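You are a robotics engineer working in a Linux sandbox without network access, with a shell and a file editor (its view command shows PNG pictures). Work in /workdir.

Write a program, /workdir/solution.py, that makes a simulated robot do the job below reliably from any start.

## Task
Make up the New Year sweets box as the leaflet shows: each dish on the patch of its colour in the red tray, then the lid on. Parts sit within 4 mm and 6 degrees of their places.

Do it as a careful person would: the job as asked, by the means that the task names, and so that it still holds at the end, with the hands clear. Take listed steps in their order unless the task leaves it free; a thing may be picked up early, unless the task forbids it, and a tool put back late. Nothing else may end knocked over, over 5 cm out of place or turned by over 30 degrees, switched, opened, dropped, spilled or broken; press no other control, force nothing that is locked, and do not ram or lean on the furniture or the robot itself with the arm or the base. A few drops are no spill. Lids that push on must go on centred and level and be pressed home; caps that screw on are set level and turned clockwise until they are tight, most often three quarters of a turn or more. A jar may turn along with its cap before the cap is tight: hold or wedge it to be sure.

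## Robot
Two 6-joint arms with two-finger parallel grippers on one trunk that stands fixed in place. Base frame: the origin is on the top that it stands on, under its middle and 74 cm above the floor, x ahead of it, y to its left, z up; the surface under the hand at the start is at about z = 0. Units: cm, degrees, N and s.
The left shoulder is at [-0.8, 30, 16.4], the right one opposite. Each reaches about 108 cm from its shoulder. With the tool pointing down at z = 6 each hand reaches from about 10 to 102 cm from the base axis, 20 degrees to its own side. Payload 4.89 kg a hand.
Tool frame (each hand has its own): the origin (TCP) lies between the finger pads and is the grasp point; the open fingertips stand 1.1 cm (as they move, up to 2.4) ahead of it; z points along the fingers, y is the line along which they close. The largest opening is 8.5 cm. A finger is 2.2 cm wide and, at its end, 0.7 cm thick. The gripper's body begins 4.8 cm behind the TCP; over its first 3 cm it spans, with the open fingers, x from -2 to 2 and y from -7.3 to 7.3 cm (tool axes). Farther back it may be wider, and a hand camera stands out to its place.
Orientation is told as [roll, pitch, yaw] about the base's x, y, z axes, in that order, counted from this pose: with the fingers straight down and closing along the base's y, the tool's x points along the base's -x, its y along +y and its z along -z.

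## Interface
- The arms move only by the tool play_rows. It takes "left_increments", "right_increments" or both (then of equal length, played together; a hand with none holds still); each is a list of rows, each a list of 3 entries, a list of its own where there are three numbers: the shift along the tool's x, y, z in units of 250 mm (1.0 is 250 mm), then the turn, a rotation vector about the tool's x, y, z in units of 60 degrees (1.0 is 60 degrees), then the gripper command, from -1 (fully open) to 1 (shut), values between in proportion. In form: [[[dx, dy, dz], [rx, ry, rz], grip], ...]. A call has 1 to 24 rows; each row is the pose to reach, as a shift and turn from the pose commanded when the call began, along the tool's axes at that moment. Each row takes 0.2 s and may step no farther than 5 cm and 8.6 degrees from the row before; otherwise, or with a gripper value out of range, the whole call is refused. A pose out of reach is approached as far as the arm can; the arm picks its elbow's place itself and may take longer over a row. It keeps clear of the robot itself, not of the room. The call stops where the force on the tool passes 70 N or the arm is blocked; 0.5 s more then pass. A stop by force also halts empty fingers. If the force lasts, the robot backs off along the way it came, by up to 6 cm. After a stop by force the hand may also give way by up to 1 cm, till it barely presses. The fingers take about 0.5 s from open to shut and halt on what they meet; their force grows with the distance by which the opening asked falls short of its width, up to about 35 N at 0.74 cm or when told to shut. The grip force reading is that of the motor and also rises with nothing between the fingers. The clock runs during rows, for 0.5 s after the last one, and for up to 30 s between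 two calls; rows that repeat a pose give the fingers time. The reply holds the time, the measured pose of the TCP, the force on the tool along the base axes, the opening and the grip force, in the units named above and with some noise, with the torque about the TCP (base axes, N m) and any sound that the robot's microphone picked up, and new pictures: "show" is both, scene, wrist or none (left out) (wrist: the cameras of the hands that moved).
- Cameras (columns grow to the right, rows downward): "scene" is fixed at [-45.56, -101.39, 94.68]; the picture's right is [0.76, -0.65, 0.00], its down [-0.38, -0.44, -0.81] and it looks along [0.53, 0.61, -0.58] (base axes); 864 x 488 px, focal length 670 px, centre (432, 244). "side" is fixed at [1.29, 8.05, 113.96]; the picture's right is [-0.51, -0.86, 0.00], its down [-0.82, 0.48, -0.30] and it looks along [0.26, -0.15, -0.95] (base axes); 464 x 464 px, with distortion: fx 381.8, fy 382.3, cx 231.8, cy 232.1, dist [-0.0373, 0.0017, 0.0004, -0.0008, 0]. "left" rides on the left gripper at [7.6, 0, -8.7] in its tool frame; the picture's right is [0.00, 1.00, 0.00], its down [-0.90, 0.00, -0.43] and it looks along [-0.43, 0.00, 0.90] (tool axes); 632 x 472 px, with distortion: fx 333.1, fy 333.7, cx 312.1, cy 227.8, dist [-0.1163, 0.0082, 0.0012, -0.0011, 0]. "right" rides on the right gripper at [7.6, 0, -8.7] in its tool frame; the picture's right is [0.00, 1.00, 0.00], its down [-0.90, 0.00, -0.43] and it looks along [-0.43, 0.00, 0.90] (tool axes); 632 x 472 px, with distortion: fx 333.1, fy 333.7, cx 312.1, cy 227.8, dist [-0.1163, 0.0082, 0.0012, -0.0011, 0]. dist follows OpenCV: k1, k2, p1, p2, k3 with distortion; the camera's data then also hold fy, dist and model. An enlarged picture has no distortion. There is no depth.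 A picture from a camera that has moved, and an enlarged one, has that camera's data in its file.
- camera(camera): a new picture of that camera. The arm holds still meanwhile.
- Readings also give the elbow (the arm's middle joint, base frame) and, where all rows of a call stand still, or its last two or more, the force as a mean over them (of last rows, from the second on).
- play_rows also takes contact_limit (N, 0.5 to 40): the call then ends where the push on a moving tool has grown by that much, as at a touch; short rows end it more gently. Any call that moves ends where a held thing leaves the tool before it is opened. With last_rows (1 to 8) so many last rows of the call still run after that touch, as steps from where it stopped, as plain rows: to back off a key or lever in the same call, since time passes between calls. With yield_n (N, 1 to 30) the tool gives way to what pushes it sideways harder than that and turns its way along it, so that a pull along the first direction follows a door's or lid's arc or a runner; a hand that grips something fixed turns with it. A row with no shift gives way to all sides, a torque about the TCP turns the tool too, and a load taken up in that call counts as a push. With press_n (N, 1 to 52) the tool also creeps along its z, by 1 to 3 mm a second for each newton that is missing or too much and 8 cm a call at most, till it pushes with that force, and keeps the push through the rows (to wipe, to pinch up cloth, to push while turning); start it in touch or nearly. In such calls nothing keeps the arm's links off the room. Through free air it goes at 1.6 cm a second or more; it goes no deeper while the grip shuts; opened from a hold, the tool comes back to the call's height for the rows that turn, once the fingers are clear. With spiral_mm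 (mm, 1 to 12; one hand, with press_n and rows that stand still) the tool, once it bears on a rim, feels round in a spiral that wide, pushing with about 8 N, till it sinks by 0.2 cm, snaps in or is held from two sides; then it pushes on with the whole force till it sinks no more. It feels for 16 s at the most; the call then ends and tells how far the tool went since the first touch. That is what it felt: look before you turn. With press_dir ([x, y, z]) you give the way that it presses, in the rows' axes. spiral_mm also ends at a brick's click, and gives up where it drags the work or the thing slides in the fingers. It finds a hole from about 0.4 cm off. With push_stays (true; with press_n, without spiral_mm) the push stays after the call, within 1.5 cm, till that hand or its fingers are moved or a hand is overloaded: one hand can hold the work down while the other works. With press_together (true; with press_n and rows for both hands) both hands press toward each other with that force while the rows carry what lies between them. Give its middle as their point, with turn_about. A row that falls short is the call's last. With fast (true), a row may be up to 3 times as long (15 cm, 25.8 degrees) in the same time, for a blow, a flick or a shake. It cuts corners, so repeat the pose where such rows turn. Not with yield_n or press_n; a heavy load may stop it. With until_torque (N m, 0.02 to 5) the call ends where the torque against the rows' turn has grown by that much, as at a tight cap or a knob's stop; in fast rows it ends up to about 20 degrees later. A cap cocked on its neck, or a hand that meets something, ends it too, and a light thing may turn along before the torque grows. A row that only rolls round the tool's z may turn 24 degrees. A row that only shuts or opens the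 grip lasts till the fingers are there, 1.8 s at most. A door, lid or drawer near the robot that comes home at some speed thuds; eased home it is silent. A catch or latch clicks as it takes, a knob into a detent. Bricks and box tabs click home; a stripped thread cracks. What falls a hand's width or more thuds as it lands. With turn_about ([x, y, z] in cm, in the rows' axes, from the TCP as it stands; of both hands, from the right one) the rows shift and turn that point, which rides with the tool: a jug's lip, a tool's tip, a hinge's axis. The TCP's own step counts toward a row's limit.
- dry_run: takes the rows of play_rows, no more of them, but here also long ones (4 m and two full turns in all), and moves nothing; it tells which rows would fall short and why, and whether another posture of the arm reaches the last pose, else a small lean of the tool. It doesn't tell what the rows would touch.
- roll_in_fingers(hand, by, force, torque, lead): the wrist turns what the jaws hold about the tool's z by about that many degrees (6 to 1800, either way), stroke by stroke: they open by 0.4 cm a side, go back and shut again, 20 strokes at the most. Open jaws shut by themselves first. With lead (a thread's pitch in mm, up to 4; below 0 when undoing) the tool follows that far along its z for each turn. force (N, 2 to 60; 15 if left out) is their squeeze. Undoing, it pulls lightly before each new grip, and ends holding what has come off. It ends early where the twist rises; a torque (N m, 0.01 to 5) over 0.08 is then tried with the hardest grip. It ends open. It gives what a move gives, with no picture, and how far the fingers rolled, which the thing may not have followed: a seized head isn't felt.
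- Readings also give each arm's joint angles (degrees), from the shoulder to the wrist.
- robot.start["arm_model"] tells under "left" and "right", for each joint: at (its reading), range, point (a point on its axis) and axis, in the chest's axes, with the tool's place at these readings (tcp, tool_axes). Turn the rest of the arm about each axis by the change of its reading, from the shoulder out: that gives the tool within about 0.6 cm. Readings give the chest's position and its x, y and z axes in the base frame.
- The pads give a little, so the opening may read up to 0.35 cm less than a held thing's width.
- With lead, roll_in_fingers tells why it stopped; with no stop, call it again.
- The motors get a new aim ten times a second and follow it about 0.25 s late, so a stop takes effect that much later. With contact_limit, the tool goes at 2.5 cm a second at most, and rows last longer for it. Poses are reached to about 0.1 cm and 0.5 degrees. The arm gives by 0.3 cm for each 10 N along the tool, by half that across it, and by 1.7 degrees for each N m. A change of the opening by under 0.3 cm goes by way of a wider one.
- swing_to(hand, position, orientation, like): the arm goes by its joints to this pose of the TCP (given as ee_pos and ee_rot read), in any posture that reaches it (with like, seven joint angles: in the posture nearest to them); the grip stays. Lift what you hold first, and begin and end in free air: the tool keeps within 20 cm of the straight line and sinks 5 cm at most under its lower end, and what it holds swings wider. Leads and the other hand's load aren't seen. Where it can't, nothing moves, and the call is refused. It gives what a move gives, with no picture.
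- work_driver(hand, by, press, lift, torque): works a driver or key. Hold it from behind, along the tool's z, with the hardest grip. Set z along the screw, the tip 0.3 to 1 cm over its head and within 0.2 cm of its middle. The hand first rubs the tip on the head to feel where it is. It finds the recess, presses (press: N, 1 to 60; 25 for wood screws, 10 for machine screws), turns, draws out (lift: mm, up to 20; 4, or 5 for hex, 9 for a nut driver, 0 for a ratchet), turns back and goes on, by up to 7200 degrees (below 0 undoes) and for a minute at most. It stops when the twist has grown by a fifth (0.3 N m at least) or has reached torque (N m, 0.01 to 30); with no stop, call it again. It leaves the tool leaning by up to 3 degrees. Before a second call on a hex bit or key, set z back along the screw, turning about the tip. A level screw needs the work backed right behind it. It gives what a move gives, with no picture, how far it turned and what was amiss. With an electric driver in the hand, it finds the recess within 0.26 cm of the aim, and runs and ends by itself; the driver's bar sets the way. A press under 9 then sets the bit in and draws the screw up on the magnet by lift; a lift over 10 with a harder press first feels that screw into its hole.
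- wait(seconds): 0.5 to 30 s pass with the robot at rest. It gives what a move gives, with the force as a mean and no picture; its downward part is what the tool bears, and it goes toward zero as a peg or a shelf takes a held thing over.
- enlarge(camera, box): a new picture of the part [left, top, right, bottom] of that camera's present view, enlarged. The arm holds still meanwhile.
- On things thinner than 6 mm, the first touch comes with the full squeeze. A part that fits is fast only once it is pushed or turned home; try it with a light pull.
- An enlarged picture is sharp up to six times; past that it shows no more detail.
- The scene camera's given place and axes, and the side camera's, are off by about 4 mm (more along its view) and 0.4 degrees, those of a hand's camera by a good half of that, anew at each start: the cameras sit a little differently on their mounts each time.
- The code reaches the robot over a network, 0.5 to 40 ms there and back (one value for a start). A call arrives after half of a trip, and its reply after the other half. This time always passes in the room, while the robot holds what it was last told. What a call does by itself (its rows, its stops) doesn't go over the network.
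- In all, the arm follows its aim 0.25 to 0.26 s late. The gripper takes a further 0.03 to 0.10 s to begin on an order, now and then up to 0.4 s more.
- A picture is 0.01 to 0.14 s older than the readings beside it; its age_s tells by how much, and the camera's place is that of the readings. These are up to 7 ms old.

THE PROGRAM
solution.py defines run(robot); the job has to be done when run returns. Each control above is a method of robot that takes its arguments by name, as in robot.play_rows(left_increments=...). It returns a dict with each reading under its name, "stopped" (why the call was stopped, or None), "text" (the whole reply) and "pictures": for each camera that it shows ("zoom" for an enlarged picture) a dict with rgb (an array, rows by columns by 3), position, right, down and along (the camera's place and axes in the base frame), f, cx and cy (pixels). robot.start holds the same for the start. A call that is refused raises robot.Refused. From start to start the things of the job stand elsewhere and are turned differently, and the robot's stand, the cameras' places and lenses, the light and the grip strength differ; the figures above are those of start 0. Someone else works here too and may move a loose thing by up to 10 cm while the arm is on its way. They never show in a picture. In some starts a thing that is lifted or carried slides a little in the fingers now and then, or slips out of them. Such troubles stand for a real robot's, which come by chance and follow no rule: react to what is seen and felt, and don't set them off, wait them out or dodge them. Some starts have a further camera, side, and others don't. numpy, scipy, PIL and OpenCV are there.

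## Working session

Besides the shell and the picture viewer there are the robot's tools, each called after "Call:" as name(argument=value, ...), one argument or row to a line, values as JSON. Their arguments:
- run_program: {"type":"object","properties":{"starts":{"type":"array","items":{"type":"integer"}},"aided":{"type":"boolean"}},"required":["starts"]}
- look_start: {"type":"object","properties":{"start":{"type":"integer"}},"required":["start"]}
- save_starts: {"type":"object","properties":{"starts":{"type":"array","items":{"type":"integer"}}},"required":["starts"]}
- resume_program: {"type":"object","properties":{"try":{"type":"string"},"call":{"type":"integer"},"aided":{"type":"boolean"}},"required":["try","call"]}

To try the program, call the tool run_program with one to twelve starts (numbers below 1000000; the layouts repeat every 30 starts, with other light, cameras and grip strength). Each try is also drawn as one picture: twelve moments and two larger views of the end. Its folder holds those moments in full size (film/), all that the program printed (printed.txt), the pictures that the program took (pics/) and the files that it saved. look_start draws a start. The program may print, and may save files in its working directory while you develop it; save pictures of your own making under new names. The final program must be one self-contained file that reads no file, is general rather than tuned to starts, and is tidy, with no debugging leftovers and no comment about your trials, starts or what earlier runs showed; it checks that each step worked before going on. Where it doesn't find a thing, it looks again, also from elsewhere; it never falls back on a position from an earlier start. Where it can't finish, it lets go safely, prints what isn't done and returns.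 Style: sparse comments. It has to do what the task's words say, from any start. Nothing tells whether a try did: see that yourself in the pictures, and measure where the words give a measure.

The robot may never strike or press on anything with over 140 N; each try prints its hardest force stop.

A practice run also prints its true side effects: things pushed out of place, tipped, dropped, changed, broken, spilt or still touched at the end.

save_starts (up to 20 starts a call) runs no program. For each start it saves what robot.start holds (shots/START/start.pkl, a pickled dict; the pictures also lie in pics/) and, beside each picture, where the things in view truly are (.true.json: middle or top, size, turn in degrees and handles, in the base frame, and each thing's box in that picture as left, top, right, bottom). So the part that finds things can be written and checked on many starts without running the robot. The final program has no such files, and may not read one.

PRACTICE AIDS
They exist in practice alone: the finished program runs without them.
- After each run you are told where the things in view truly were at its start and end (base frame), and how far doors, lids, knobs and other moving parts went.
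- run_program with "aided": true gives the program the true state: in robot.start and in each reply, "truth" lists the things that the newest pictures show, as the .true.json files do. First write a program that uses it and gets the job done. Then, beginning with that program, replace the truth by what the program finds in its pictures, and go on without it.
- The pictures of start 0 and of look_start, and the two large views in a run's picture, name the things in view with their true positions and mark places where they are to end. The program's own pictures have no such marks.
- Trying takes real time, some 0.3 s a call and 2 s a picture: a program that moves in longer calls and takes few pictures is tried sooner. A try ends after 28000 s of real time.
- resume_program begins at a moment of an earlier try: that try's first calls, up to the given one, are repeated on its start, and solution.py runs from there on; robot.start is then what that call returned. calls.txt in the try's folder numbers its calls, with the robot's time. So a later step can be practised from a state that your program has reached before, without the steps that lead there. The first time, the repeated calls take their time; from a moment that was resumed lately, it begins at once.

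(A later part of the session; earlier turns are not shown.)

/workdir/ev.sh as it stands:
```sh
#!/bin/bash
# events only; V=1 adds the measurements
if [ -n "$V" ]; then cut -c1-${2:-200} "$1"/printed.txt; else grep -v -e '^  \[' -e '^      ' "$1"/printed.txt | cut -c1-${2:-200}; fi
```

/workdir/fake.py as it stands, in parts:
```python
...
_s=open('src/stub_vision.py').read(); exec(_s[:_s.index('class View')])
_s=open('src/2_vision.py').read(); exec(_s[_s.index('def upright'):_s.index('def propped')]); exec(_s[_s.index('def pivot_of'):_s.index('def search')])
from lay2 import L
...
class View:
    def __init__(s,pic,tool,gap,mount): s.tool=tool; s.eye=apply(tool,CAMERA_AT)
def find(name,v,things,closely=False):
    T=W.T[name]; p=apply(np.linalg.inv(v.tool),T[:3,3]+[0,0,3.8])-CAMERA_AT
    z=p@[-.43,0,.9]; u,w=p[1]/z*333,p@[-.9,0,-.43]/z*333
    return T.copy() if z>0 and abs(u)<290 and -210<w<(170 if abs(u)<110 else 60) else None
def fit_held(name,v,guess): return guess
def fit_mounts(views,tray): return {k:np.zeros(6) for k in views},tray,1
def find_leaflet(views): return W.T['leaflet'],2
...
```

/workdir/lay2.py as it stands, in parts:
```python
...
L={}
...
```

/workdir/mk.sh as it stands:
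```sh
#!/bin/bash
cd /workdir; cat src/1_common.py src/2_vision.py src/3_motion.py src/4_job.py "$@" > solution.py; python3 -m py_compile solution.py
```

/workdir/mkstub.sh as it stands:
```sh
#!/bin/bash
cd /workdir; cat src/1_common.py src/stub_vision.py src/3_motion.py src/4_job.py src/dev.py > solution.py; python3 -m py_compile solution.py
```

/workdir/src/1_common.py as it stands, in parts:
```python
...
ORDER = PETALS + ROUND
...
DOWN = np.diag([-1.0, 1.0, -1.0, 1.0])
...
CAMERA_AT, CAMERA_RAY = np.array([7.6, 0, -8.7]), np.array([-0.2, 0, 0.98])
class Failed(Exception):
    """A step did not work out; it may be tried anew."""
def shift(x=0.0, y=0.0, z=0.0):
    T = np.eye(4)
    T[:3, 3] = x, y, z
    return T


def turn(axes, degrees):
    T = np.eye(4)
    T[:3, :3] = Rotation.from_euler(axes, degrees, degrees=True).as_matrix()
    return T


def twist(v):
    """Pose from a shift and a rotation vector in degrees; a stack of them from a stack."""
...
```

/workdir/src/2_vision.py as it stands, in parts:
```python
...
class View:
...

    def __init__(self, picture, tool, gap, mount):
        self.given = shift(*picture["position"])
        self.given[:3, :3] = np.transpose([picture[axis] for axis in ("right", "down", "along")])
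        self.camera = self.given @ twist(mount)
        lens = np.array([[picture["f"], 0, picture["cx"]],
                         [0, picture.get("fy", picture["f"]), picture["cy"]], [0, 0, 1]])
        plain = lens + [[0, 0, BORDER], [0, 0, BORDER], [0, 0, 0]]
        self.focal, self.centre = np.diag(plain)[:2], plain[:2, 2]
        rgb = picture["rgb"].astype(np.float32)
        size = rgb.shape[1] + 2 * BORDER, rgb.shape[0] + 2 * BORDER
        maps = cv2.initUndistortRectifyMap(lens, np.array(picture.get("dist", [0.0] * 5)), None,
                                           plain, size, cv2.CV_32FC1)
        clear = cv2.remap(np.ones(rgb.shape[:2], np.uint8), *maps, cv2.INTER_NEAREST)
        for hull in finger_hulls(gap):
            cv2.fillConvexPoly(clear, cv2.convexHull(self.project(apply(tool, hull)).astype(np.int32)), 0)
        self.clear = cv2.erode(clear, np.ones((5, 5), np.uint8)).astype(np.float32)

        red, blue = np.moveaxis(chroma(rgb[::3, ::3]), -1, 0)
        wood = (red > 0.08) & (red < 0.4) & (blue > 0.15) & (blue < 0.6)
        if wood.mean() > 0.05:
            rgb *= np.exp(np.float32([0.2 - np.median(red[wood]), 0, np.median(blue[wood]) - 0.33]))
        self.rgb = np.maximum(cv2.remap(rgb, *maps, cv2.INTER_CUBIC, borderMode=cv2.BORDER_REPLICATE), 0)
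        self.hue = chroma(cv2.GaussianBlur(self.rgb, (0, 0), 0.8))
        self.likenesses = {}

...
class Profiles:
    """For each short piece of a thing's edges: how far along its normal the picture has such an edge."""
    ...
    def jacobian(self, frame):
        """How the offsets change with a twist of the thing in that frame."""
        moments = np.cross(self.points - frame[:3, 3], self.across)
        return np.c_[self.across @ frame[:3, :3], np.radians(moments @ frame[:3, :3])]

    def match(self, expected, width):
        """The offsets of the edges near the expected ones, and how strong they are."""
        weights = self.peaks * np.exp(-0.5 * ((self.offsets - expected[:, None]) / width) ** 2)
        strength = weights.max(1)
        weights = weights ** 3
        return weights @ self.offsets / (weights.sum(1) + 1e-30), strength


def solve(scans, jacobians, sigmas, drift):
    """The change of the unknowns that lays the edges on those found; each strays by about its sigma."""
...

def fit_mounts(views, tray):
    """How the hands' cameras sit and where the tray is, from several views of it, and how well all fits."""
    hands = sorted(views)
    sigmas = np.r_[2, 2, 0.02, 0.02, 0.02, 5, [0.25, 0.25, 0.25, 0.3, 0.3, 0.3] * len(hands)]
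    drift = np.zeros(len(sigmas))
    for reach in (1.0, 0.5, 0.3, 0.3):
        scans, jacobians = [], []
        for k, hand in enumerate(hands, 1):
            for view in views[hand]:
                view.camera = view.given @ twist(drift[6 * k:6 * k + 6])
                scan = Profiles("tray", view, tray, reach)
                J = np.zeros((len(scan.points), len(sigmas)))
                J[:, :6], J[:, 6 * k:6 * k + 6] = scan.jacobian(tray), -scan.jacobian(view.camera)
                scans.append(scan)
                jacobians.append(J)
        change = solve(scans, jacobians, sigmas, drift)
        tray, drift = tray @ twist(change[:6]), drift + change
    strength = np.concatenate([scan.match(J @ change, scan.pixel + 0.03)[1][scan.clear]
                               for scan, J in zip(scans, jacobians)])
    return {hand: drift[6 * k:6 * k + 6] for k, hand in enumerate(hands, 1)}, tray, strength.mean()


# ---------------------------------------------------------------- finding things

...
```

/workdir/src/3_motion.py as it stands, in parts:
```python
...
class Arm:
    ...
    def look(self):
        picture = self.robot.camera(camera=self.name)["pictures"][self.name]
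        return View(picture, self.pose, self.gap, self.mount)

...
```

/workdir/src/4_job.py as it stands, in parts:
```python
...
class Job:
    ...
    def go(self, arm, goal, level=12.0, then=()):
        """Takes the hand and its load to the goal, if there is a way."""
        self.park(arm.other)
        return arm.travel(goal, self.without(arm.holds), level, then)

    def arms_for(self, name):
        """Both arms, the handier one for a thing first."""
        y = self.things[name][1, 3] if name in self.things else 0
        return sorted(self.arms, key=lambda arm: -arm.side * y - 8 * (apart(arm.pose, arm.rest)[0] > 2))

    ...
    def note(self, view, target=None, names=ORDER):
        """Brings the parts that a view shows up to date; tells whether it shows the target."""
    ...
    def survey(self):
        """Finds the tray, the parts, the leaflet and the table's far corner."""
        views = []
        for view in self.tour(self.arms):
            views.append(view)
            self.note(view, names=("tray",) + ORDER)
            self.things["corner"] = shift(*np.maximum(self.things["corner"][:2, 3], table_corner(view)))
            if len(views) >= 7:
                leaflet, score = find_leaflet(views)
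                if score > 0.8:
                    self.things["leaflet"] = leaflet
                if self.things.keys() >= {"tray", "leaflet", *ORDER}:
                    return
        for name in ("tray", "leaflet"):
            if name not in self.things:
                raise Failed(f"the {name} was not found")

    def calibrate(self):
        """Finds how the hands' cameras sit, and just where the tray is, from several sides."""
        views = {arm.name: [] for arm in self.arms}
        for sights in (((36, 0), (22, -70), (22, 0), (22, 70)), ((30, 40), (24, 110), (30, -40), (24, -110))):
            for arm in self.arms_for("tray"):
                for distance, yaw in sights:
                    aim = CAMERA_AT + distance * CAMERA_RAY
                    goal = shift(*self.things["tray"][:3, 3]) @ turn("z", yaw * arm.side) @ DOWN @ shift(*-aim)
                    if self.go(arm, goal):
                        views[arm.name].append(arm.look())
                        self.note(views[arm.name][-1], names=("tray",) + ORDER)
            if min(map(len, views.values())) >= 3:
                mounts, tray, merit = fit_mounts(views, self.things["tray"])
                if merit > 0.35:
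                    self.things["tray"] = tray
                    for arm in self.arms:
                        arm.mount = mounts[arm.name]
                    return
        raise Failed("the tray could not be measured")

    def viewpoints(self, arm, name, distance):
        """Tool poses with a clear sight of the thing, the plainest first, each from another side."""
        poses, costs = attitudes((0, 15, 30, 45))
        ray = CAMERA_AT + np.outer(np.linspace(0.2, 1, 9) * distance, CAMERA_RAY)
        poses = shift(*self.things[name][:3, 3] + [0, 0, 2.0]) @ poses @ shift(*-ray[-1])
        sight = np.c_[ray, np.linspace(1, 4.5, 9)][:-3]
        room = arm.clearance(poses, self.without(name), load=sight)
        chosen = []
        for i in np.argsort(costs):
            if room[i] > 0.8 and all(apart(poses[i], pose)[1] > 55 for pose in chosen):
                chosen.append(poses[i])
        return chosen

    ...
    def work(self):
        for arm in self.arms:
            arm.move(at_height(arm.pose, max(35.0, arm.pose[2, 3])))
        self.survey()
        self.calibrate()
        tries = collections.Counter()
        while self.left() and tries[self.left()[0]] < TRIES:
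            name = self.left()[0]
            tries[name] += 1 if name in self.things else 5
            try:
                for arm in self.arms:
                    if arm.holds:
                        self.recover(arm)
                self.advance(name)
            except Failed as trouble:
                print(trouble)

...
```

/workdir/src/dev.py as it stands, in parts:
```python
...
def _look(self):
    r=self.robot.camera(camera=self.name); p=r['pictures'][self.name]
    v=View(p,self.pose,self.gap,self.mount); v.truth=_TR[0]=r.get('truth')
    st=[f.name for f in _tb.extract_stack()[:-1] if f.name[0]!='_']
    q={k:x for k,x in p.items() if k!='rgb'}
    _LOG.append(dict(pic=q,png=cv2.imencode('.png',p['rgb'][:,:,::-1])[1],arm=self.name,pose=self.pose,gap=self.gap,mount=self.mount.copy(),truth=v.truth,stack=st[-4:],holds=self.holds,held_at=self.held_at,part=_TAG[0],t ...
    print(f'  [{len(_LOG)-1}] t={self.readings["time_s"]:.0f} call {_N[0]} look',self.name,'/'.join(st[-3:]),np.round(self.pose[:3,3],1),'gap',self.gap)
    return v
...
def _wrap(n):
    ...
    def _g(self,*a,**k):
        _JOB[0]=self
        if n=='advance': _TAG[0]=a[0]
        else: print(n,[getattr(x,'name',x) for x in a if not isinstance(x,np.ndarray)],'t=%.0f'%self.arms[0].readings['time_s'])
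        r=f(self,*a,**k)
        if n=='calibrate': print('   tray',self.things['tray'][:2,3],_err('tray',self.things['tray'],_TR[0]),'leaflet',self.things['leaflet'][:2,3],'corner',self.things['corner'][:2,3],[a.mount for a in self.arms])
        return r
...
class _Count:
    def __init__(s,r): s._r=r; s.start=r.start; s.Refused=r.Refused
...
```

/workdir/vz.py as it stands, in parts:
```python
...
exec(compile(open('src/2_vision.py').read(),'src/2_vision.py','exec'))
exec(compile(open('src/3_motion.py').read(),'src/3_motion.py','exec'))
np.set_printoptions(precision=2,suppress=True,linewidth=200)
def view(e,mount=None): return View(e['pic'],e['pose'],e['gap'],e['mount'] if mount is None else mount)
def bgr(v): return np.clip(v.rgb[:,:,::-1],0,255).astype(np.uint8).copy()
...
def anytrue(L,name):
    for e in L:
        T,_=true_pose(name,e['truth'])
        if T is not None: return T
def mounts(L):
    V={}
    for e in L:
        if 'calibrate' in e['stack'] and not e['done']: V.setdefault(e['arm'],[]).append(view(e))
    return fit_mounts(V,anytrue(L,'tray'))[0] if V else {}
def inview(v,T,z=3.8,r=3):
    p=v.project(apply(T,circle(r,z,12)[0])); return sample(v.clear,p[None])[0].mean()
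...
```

```bash
cd /workdir && python3 - <<'E'
p='src/2_vision.py'; s=open(p).read()
a=s.index("def fit_mounts"); b=s.index("# ---------------------------------------------------------------- finding things")
s=s[:a]+'''def fit_mounts(views, tray):
    """How the hands' cameras sit and where the tray is, from several views of it, and how well all fits."""
    columns = {"left": slice(6, 12), "right": slice(12, 18)}
    sigmas = np.r_[2, 2, 0.002, 0.002, 0.002, 5, [0.25, 0.25, 0.25, 0.3, 0.3, 0.3] * 2]
    drift = np.zeros(len(sigmas))
    for reach in (1.0, 0.5, 0.3, 0.3):
        scans, jacobians = [], []
        for view in views:
            view.camera = view.given @ twist(drift[columns[view.hand]])
            scan = Profiles("tray", view, tray, reach)
            J = np.zeros((len(scan.points), len(sigmas)))
            J[:, :6], J[:, columns[view.hand]] = scan.jacobian(tray), -scan.jacobian(view.camera)
            scans.append(scan)
            jacobians.append(J)
        change = solve(scans, jacobians, sigmas, drift)
        tray, drift = tray @ twist(change[:6]), drift + change
    strength = np.concatenate([scan.match(J @ change, scan.pixel + 0.03)[1][scan.clear]
                               for scan, J in zip(scans, jacobians)])
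    return {hand: drift[part] for hand, part in columns.items()}, tray, strength.mean()


'''+s[b:]
s=s.replace('''    def __init__(self, picture, tool, gap, mount):
''','''    def __init__(self, hand, picture, tool, gap, mount):
        self.hand = hand
''')
open(p,'w').write(s)
p='src/3_motion.py'; s=open(p).read()
s=s.replace("return View(picture, self.pose","return View(self.name, picture, self.pose")
open(p,'w').write(s)
p='src/4_job.py'; s=open(p).read()
s=s.replace('''"""Finds the tray, the parts, the leaflet and the table's far corner."""''','''"""Finds the tray, the parts, the leaflet and the table's far corner; returns the views."""''')
s=s.replace('''                if self.things.keys() >= {"tray", "leaflet", *ORDER}:
                    return
''','''                if self.things.keys() >= {"tray", "leaflet", *ORDER}:
                    break
''')
s=s.replace('''                raise Failed(f"the {name} was not found")
''','''                raise Failed(f"the {name} was not found")
        return views
''')
a=s.index("    def calibrate(self"); b=s.index("    def viewpoints(")
s=s[:a]+'''    def calibrate(self, overviews):
        """Finds how the hands' cameras sit, and just where the tray is, from several sides."""
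        overviews = [view for view in overviews if find("tray", view, self.things) is not None]
        views = []
        for sights in (((36, 0), (22, -70), (22, 0), (22, 70)), ((30, 40), (24, 110), (30, -40), (24, -110))):
            for arm in self.arms_for("tray"):
                for distance, yaw in sights:
                    aim = CAMERA_AT + distance * CAMERA_RAY
                    goal = shift(*self.things["tray"][:3, 3]) @ turn("z", yaw * arm.side) @ DOWN @ shift(*-aim)
                    if self.go(arm, goal):
                        views.append(arm.look())
                        self.note(views[-1])
            mounts, tray, merit = fit_mounts(overviews + views, self.things["tray"])
            if merit > 0.35 and all(sum(view.hand == hand for view in views) >= 3 for hand in mounts):
                self.things["tray"] = tray
                for arm in self.arms:
                    arm.mount = mounts[arm.name]
                return
        raise Failed("the tray could not be measured")

'''+s[b:]
s=s.replace('''        self.survey()
        self.calibrate()
''','''        self.calibrate(self.survey())
''')
open(p,'w').write(s)
p='src/dev.py'; s=open(p).read()
s=s.replace("v=View(p,","v=View(self.name,p,").replace("if not isinstance(x,np.ndarray)]","if not isinstance(x,(np.ndarray,list))]")
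open(p,'w').write(s)
p='fake.py'; s=open(p).read()
s=s.replace("def __init__(s,pic,tool,gap,mount): s.tool=tool;","def __init__(s,hand,pic,tool,gap,mount): s.hand=hand; s.tool=tool;").replace("for k in views},tray,1","for k in ('left','right')},tray,1")
open(p,'w').write(s)
p='vz.py'; s=open(p).read()
s=s.replace("return View(e['pic']","return View(e['arm'],e['pic']")
a=s.index("def mounts(L)"); b=s.index("def inview")
s=s[:a]+'''def mounts(L):
    T=anytrue(L,'tray'); T=L[-1]['things']['tray'] if T is None else T
    V=[view(e,np.zeros(6)) for e in L if ('calibrate' in e['stack'] or 'survey' in e['stack']) and not e['done']]
    return fit_mounts([v for v in V if find('tray',v,{'tray':T}) is not None],T)[0]
'''+s[b:]
open(p,'w').write(s)
E
./mk.sh src/dev.py; python3 fake.py 0 | cut -c1-200
```

```text
0 The sweets box is made up.
     pu:rg ye:r pi:rg -S -S bl:rg gr:lg ce:l li:r | calls 158 t 276 over dishes 62 tray 91 cpu 10
```

Call:
run_program(
  starts=[6,8],
  aided=true,
)

```text
start 6: the program ran to its end; ended at 583 s after 365 calls; force stops 0; side effects: none; picture: runs/016_start6/film.png
truly, at the start (base frame, cm): pink petal dish middle [11.2, 1.8, 1.9], turned -37.0 degrees; yellow petal dish middle [23.7, 49.1, 1.9], turned -156.0 degrees; green petal dish middle [36.2, 29.7, 1.9], turned -160.0 degrees; blue petal dish middle [24.1, -24.6, 1.9], turned 178.0 degrees; purple petal dish middle [18.0, 29.5, 1.9], turned -4.0 degrees; round centre dish middle [39.2, 54.6, 1.9], turned 47.0 degrees; gift tray lid middle [44.4, -18.5, 3.6], turned -86.0 degrees; leaflet middle [57.2, 18.1, 13.3], turned -87.0 degrees; round gift tray middle [32.0, 12.0, 1.1], turned -90.0 degrees
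truly, at the end (base frame, cm): pink petal dish middle [37.8, 11.8, 2.5], turned 1.0 degrees; yellow petal dish middle [33.7, 17.4, 2.5], turned 72.0 degrees; green petal dish middle [27.3, 15.2, 2.5], turned 144.0 degrees; blue petal dish middle [27.2, 8.3, 2.5], turned -144.0 degrees; purple petal dish middle [33.6, 6.3, 2.5], turned -72.0 degrees; round centre dish middle [31.9, 11.8, 2.5], turned 45.0 degrees; gift tray lid middle [31.9, 11.8, 4.2], turned -82.0 degrees
0.0  off seat 32.98 0.0  ERR [-0.02 -0.07  0.  ] yaw 0.0 tilt 0.0/0
place ['right', 'lid'] t=539
  [84] t=540 call 345 look right advance/place/measure_hold [ 44.4 -18.5   8.7] gap 2.78
      held lid change [ 0.03 -0.04  0.01] 0.6 vs seat [30.5  12.31  0.49] yaw 0.0 tilt 0.7  ERR [-0.1   0.02 -0.01] yaw -0.0 tilt 0.7/0
  [85] t=545 call 349 look right place/insert/measure_hold [32.1 12.2 13.2] gap 2.78
      held lid change [-0.15 -0.15 -0.11] 1.7 vs seat [-0.41 -0.18  4.87] yaw 0.0 tilt 1.8  ERR [-0.12  0.01  0.07] yaw -0.0 tilt 1.8/3
  [86] t=548 call 352 look right place/insert/measure_hold [32.2 12.  10.7] gap 2.78
      held lid change [-0.03 -0.06 -0.06] 0.7 vs seat [ 0.11 -0.08  2.35] yaw 0.0 tilt 0.9  ERR [-0.14 -0.01  0.05] yaw -0.0 tilt 0.9/1
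      touch right to [32.11 12.07  7.96] at [32.16 11.99  8.62] ['contact_limit'] F [-1.6, 0.9, -2.0] M [0.06, 0.06, -0.02] gap 2.78 stopped in row 8 (right hand): the force on the tool changed by as muc []
  [87] t=554 call 357 look right place/insert/measure_hold [32.2 12.   8.6] gap 2.78
      held lid change [-0.02  0.04  0.01] 0.3 vs seat [0.05 0.03 0.27] yaw -0.0 tilt 0.4  ERR [-0.07  0.03  0.07] yaw -0.0 tilt 0.4/1
    play right to [32.16 11.99  8.62] at [31.95 11.85  8.26] ['press_n', 'spiral_mm'] F [0.8, 0.3, 5.5] M [-0.03, 0.03, -0.12] gap 2.78  []
    SPIRAL time_s: 571.6 | left_ee_pos: [36.06, 27.3, 58.09] | left_ee_rot: [-0.1, 0.0, 0.0] | left_contact_force: [0.2, -1.2, -0.1] | left_mean force: [-0.02, -0.1, 0.0] | left_moment: [-0.01, -0.01, 0.03] | left_finger_gap: 6.68 | left_grip_force: 0.0 | left_joint angles: [2.4, -13.5, 0.0, 64.7, 51.2, 89.9, 2.3] | left_elbow: [-3.63, 41.82, 57.75] | right_ee_pos: [31.95, 11.85, 8.26] | right_ee_rot: [-2.0, -1.6, 0.2] | right_cont
  [88] t=572 call 359 look right place/insert/measure_hold [32.  11.8  8.3] gap 2.78
      held lid change [-0.03 -0.06  0.11] 0.4 vs seat [ 0.22 -0.08  0.02] yaw 0.0 tilt 0.6  ERR [-0.13 -0.01  0.02] yaw -0.0 tilt 0.6/0
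    play right to [31.95 11.85  8.26] at [31.95 11.85  8.25] ['press_n', 'press_dir'] F [0.9, -0.9, 7.8] M [-0.04, -0.06, -0.07] gap 2.78  []
    play right to [31.73 12.1  15.75] at [31.88 12.05 15.38] [] F [0.1, -0.4, -0.6] M [-0.03, 0.01, 0.01] gap 3.57  []
  [89] t=576 call 363 look right work/advance/place [31.9 12.  15.4] gap 3.57
      saw lid [31.86 11.76  0.6 ] yaw -89.9 tilt 0.0  off seat 0.27 0.0  ERR [-0.04 -0.04  0.  ] yaw -0.0 tilt 0.0/0
The sweets box is made up.
real 857 s cpu 165 s looks 90

start 8: the program ran to its end; ended at 1362 s after 690 calls; force stops 0; side effects: none; picture: runs/016_start8/film.png
truly, at the start (base frame, cm): pink petal dish middle [12.5, -25.1, 1.9], turned -16.0 degrees; yellow petal dish middle [23.5, 22.1, 1.9], turned 155.0 degrees; green petal dish middle [37.9, 11.5, 1.9], turned -104.0 degrees; blue petal dish middle [19.9, -42.9, 1.9], turned -172.0 degrees; purple petal dish middle [48.5, 22.6, 1.9], turned -44.0 degrees; round centre dish middle [32.7, 36.9, 1.9], turned -136.0 degrees; gift tray lid middle [41.9, -31.7, 3.6], turned -88.0 degrees; leaflet middle [62.4, -8.0, 13.3], turned -90.0 degrees; matcha biscuit pack middle [34.2, -85.9, 1.1], turned -84.0 degrees; round gift tray middle [32.0, -8.0, 1.1], turned -90.0 degrees; matcha biscuit pack middle [45.3, -85.8, 1.1], turned -99.0 degrees; strawberry biscuit pack middle [23.6, -85.6, 1.1], turned -79.0 degrees
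truly, at the end (base frame, cm): pink petal dish middle [12.5, -25.1, 1.9], turned -16.0 degrees; yellow petal dish middle [23.5, 22.1, 1.9], turned 155.0 degrees; green petal dish middle [37.9, 11.5, 1.9], turned -104.0 degrees; blue petal dish middle [19.9, -42.9, 1.9], turned -172.0 degrees; purple petal dish middle [33.7, -13.1, 2.5], turned -71.0 degrees; round centre dish middle [32.7, 36.9, 1.9], turned -136.0 degrees; gift tray lid middle [41.9, -31.7, 3.6], turned -88.0 degrees
dvance/pick/confirm [ 33.7 -13.3   6.5] gap 7.2
      saw purple [ 33.71 -13.15   0.6 ] yaw -71.2 tilt 0.0  off seat 0.58 0.7  ERR [-0.01 -0.07  0.  ] yaw 0.8 tilt 0.0/0
place ['right', 'purple'] t=1334
  [156] t=1336 call 673 look right advance/place/measure_hold [ 33.8 -13.2   5.6] gap 5.61
      held purple change [ 0.02 -0.07 -0.01] 0.3 vs seat [-0.57  0.08  1.15] yaw 0.6 tilt 0.2  ERR [-0.09 -0.08  0.05] yaw 0.7 tilt 0.2/0
  [157] t=1339 call 677 look right place/insert/measure_hold [ 33.9 -13.7   9.6] gap 5.61
      held purple change [ 0.01 -0.03 -0.02] 0.2 vs seat [-0.04  0.01  5.11] yaw -0.4 tilt 0.0  ERR [-0.09  0.    0.01] yaw 0.7 tilt 0.0/0
  [158] t=1342 call 680 look right place/insert/measure_hold [ 34.  -13.7   7. ] gap 5.61
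      held purple change [0.04 0.01 0.01] 0.2 vs seat [0.05 0.07 2.51] yaw 0.1 tilt 0.2  ERR [-0.   -0.06  0.01] yaw 0.2 tilt 0.2/0
      touch right to [ 33.91 -13.68   4.09] at [ 33.86 -13.71   6.12] ['contact_limit'] F [-0.2, -0.5, -0.2] M [-0.05, -0.03, 0.0] gap 5.61 stopped in row 3 (right hand): the force on the tool changed by as muc []
  [159] t=1345 call 683 look right place/insert/measure_hold [ 33.9 -13.7   6.1] gap 5.61
      held purple change [-0.03 -0.02  0.02] 0.2 vs seat [-0.   -0.08  1.66] yaw 0.1 tilt 0.1  ERR [-0.06 -0.06  0.05] yaw 0.2 tilt 0.1/0
    play right to [ 33.86 -13.71   6.12] at [ 33.75 -13.18   4.53] ['press_n', 'spiral_mm'] F [0.5, -0.6, 0.3] M [0.03, -0.02, 0.0] gap 5.61 stopped in row 4 (right hand): it sank and bears again, or is held fro []
    SPIRAL time_s: 1352.7 | left_ee_pos: [35.81, 27.0, 58.02] | left_ee_rot: [-0.1, 0.0, 0.0] | left_contact_force: [-0.4, -0.3, -0.5] | left_mean force: [-0.13, 0.0, 0.07] | left_moment: [0.0, 0.0, 0.0] | left_finger_gap: 6.4 | left_grip_force: 0.1 | left_joint angles: [2.9, -13.7, 0.0, 65.0, 51.3, 89.9, 2.9] | left_elbow: [-4.11, 41.78, 57.79] | right_ee_pos: [33.75, -13.18, 4.53] | right_ee_rot: [-0.1, -0.1, 18.9] | right_contac
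  [160] t=1353 call 685 look right place/insert/measure_hold [ 33.8 -13.2   4.5] gap 5.61
      held purple change [-0.01  0.02 -0.04] 0.2 vs seat [-0.55  0.01  0.02] yaw 0.6 tilt 0.3  ERR [-0.06 -0.01  0.02] yaw -0.3 tilt 0.3/0
  [161] t=1355 call 688 look right work/advance/place [ 33.7 -13.1  12.1] gap 6.37
      saw purple [ 33.66 -13.2    0.6 ] yaw -71.2 tilt 0.0  off seat 0.54 0.7  ERR [-0.07 -0.02  0.  ] yaw -0.2 tilt 0.0/0
Not done: purple, yellow, pink, blue, green, centre, lid
real 1858 s cpu 184 s looks 162
```

```bash
cd /workdir && V=1 ./ev.sh runs/016_start8 175 | grep -v SPIRAL | sed -n 18,75p; grep -c . runs/016_start8/printed.txt
```

```text
   tray [31.98 -8.01]  ERR [-0.02 -0.01 -0.  ] yaw 0.1 tilt 0.0/0 leaflet [52.56 -8.06] corner [73. 52.] [array([-0.1 ,  0.32, -0.44, -0.12, -0.22, -0.12]), array([ 0.18, -0.0
pick ['purple'] t=98
  [15] t=107 call 58 look left advance/pick/confirm [48.  23.  11.4] gap 7.21
      saw purple [48.57 22.53 -0.  ] yaw -43.8 tilt 0.0  off seat 39.13 28.1  ERR [ 0.   -0.01 -0.  ] yaw 0.2 tilt 0.0/0
  [16] t=112 call 60 look left advance/pick/confirm [48.5 22.4  5.9] gap 7.21
      saw purple [48.6  22.56  0.  ] yaw -43.9 tilt 0.0  off seat 39.17 28.0  ERR [0.04 0.02 0.  ] yaw 0.1 tilt 0.0/0
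place ['left', 'purple'] t=121
  [17] t=122 call 65 look left advance/place/measure_hold [48.6 22.5  5.1] gap 5.61
      held purple change [ 0.03 -0.02 -0.03] 0.3 vs seat [-29.86  25.27   0.6 ] yaw 28.3 tilt 0.1  ERR [ 0.02 -0.03 -0.  ] yaw 0.4 tilt 0.1/0
  [18] t=128 call 70 look left place/insert/measure_hold [ 33.8 -13.7   9.8] gap 5.61
      held purple change [ 0.01 -0.02 -0.02] 0.1 vs seat [-0.06 -0.04  5.24] yaw 0.0 tilt 0.2  ERR [-0.04  0.    0.04] yaw 0.1 tilt 0.2/0
  [19] t=133 call 74 look left place/insert/measure_hold [ 33.9 -13.7   7.1] gap 5.61
      held purple change [-0.04  0.02  0.01] 0.1 vs seat [-0.01  0.02  2.56] yaw 0.0 tilt 0.1  ERR [-0.07 -0.02 -0.04] yaw 0.1 tilt 0.1/0
      touch left to [ 33.87 -13.76   4.11] at [ 33.84 -13.75   4.78] ['contact_limit'] F [-0.5, -0.2, -0.6] M [0.01, 0.02, 0.0] gap 5.61 stopped in row 8 (left hand): the forc
  [20] t=139 call 79 look left place/insert/measure_hold [ 33.8 -13.8   4.8] gap 5.61
      held purple change [-0.05 -0.23  0.22] 2.0 vs seat [-0.06 -0.26  0.49] yaw -0.4 tilt 1.9  ERR [-0.18 -0.06  0.19] yaw -0.3 tilt 1.9/0
    play left to [ 33.84 -13.75   4.78] at [ 33.39 -12.78   4.5 ] ['press_n', 'spiral_mm'] F [-1.0, -3.7, 4.6] M [0.01, 0.06, 0.05] gap 5.61  []
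  [21] t=156 call 81 look left place/insert/measure_hold [ 33.4 -12.8   4.5] gap 5.61
      held purple change [-0.    0.22 -0.18] 1.8 vs seat [-1.12 -0.18  0.02] yaw 0.8 tilt 0.2  ERR [-0.09 -0.02  0.02] yaw -0.1 tilt 0.2/0
  [22] t=159 call 84 look left work/advance/place [ 33.5 -12.6  11.7] gap 6.4
      saw purple [ 33.33 -12.76   0.6 ] yaw -71.2 tilt 0.0  off seat 1.08 0.7  ERR [-0.1  -0.08  0.  ] yaw -0.2 tilt 0.0/0
pick ['purple'] t=159
  [23] t=172 call 90 look right advance/pick/confirm [ 33.3 -12.9  11.9] gap 7.22
      saw purple [ 33.4  -12.73   0.6 ] yaw -71.1 tilt 0.0  off seat 1.08 0.8  ERR [-0.03 -0.05  0.  ] yaw -0.1 tilt 0.0/0
  [24] t=175 call 92 look right advance/pick/confirm [ 33.5 -12.8   6.6] gap 7.22
      saw purple [ 33.34 -12.78   0.6 ] yaw -71.0 tilt 0.0  off seat 1.07 0.9  ERR [-0.09 -0.1   0.  ] yaw 0.0 tilt 0.0/0
place ['right', 'purple'] t=182
  [25] t=183 call 97 look right advance/place/measure_hold [ 33.4 -12.8   5.7] gap 5.6
      held purple change [ 0.05 -0.05 -0.03] 0.4 vs seat [-1.03 -0.22  1.18] yaw 1.4 tilt 0.4  ERR [-0.02 -0.02  0.07] yaw 0.5 tilt 0.4/0
  [26] t=186 call 101 look right place/insert/measure_hold [ 34.  -13.7   9.6] gap 5.6
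      held purple change [ 0.    0.02 -0.  ] 0.1 vs seat [-0.    0.07  5.14] yaw -0.2 tilt 0.3  ERR [-0.02 -0.    0.04] yaw -0.1 tilt 0.3/0
  [27] t=190 call 104 look right place/insert/measure_hold [ 33.9 -13.7   7. ] gap 5.6
      held purple change [ 0.02 -0.03 -0.01] 0.2 vs seat [ 0.01 -0.02  2.53] yaw 0.2 tilt 0.3  ERR [-0.1  -0.04  0.03] yaw 0.3 tilt 0.3/0
      touch right to [ 33.91 -13.69   4.11] at [ 33.91 -13.69   6.15] ['contact_limit'] F [-0.2, -0.8, 0.0] M [-0.07, 0.01, 0.0] gap 5.6 stopped in row 3 (right hand): the for
  [28] t=194 call 108 look right place/insert/measure_hold [ 33.9 -13.7   6.2] gap 5.6
      held purple change [-0.03  0.01  0.02] 0.3 vs seat [-0.03  0.02  1.66] yaw 0.1 tilt 0.1  ERR [-0.07 -0.1   0.05] yaw 0.2 tilt 0.1/0
    play right to [ 33.91 -13.69   6.15] at [ 33.96 -13.59   6.14] ['press_n', 'spiral_mm'] F [-0.9, -1.0, 7.4] M [-0.12, -0.03, -0.02] gap 5.6  []
  [29] t=212 call 111 look right place/insert/measure_hold [ 34.  -13.6   7. ] gap 5.6
      held purple change [ 0.04  0.01 -0.01] 0.1 vs seat [-0.09  0.14  2.44] yaw 0.0 tilt 0.2  ERR [-0.08 -0.1   0.04] yaw 0.1 tilt 0.2/0
      touch right to [ 33.88 -13.69   4.11] at [ 33.86 -13.64   6.17] ['contact_limit'] F [-1.7, 0.6, -0.2] M [0.01, -0.01, 0.01] gap 5.6 stopped in row 3 (right hand): the fo
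  [30] t=216 call 115 look right place/insert/measure_hold [ 33.9 -13.6   6.2] gap 5.6
      held purple change [-0.02 -0.04 -0.01] 0.1 vs seat [-0.1  -0.05  1.66] yaw 0.0 tilt 0.3  ERR [-0.05 -0.07  0.06] yaw 0.1 tilt 0.3/0
    play right to [ 33.86 -13.64   6.17] at [ 33.94 -13.49   6.13] ['press_n', 'spiral_mm'] F [-1.9, -0.8, 7.5] M [-0.21, 0.09, -0.07] gap 5.6  []
  [31] t=235 call 118 look right place/insert/measure_hold [ 34.1 -13.5   7. ] gap 5.6
      held purple change [-0.01  0.02  0.02] 0.1 vs seat [-0.14  0.2   2.45] yaw 0.1 tilt 0.1  ERR [-0.03 -0.04  0.05] yaw 0.2 tilt 0.1/0
      touch right to [ 33.91 -13.72   4.1 ] at [ 33.92 -13.71   6.13] ['contact_limit'] F [-1.0, -0.3, 1.4] M [-0.03, -0.02, 0.02] gap 5.6 stopped in row 3 (right hand): the f
  [32] t=240 call 123 look right place/insert/measure_hold [ 33.9 -13.7   6.1] gap 5.6
      held purple change [-0.02  0.02  0.03] 0.2 vs seat [-0.02  0.03  1.66] yaw 0.1 tilt 0.1  ERR [-0.06 -0.01  0.06] yaw 0.2 tilt 0.1/0
    play right to [ 33.92 -13.71   6.13] at [ 33.94 -13.58   6.16] ['press_n', 'spiral_mm'] F [1.0, 0.9, 4.3] M [-0.07, -0.07, -0.01] gap 5.6  []
the purple part does not go down into its place
recover ['right'] t=259
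put_down ['right'] t=259
      touch right to [ 27.99 -22.6    3.37] at [ 28.02 -22.53   3.95] ['contact_limit'] F [-0.1, 0.1, 1.5] M [-0.01, -0.02, 0.02] gap 5.6 stopped in row 7 (right hand): the fo
inspect ['purple'] t=267
  [33] t=270 call 136 look right work/recover/inspect [ 30.7 -22.5  16.8] gap 6.41
      saw purple [ 28.   -22.54   0.  ] yaw -71.7 tilt 0.0  off seat 10.60 0.2  ERR [-0.03 -0.06  0.  ] yaw 0.3 tilt 0.0/0
pick ['purple'] t=270
  [34] t=276 call 141 look right advance/pick/confirm [ 28.1 -22.5  11.4] gap 7.17
502
```

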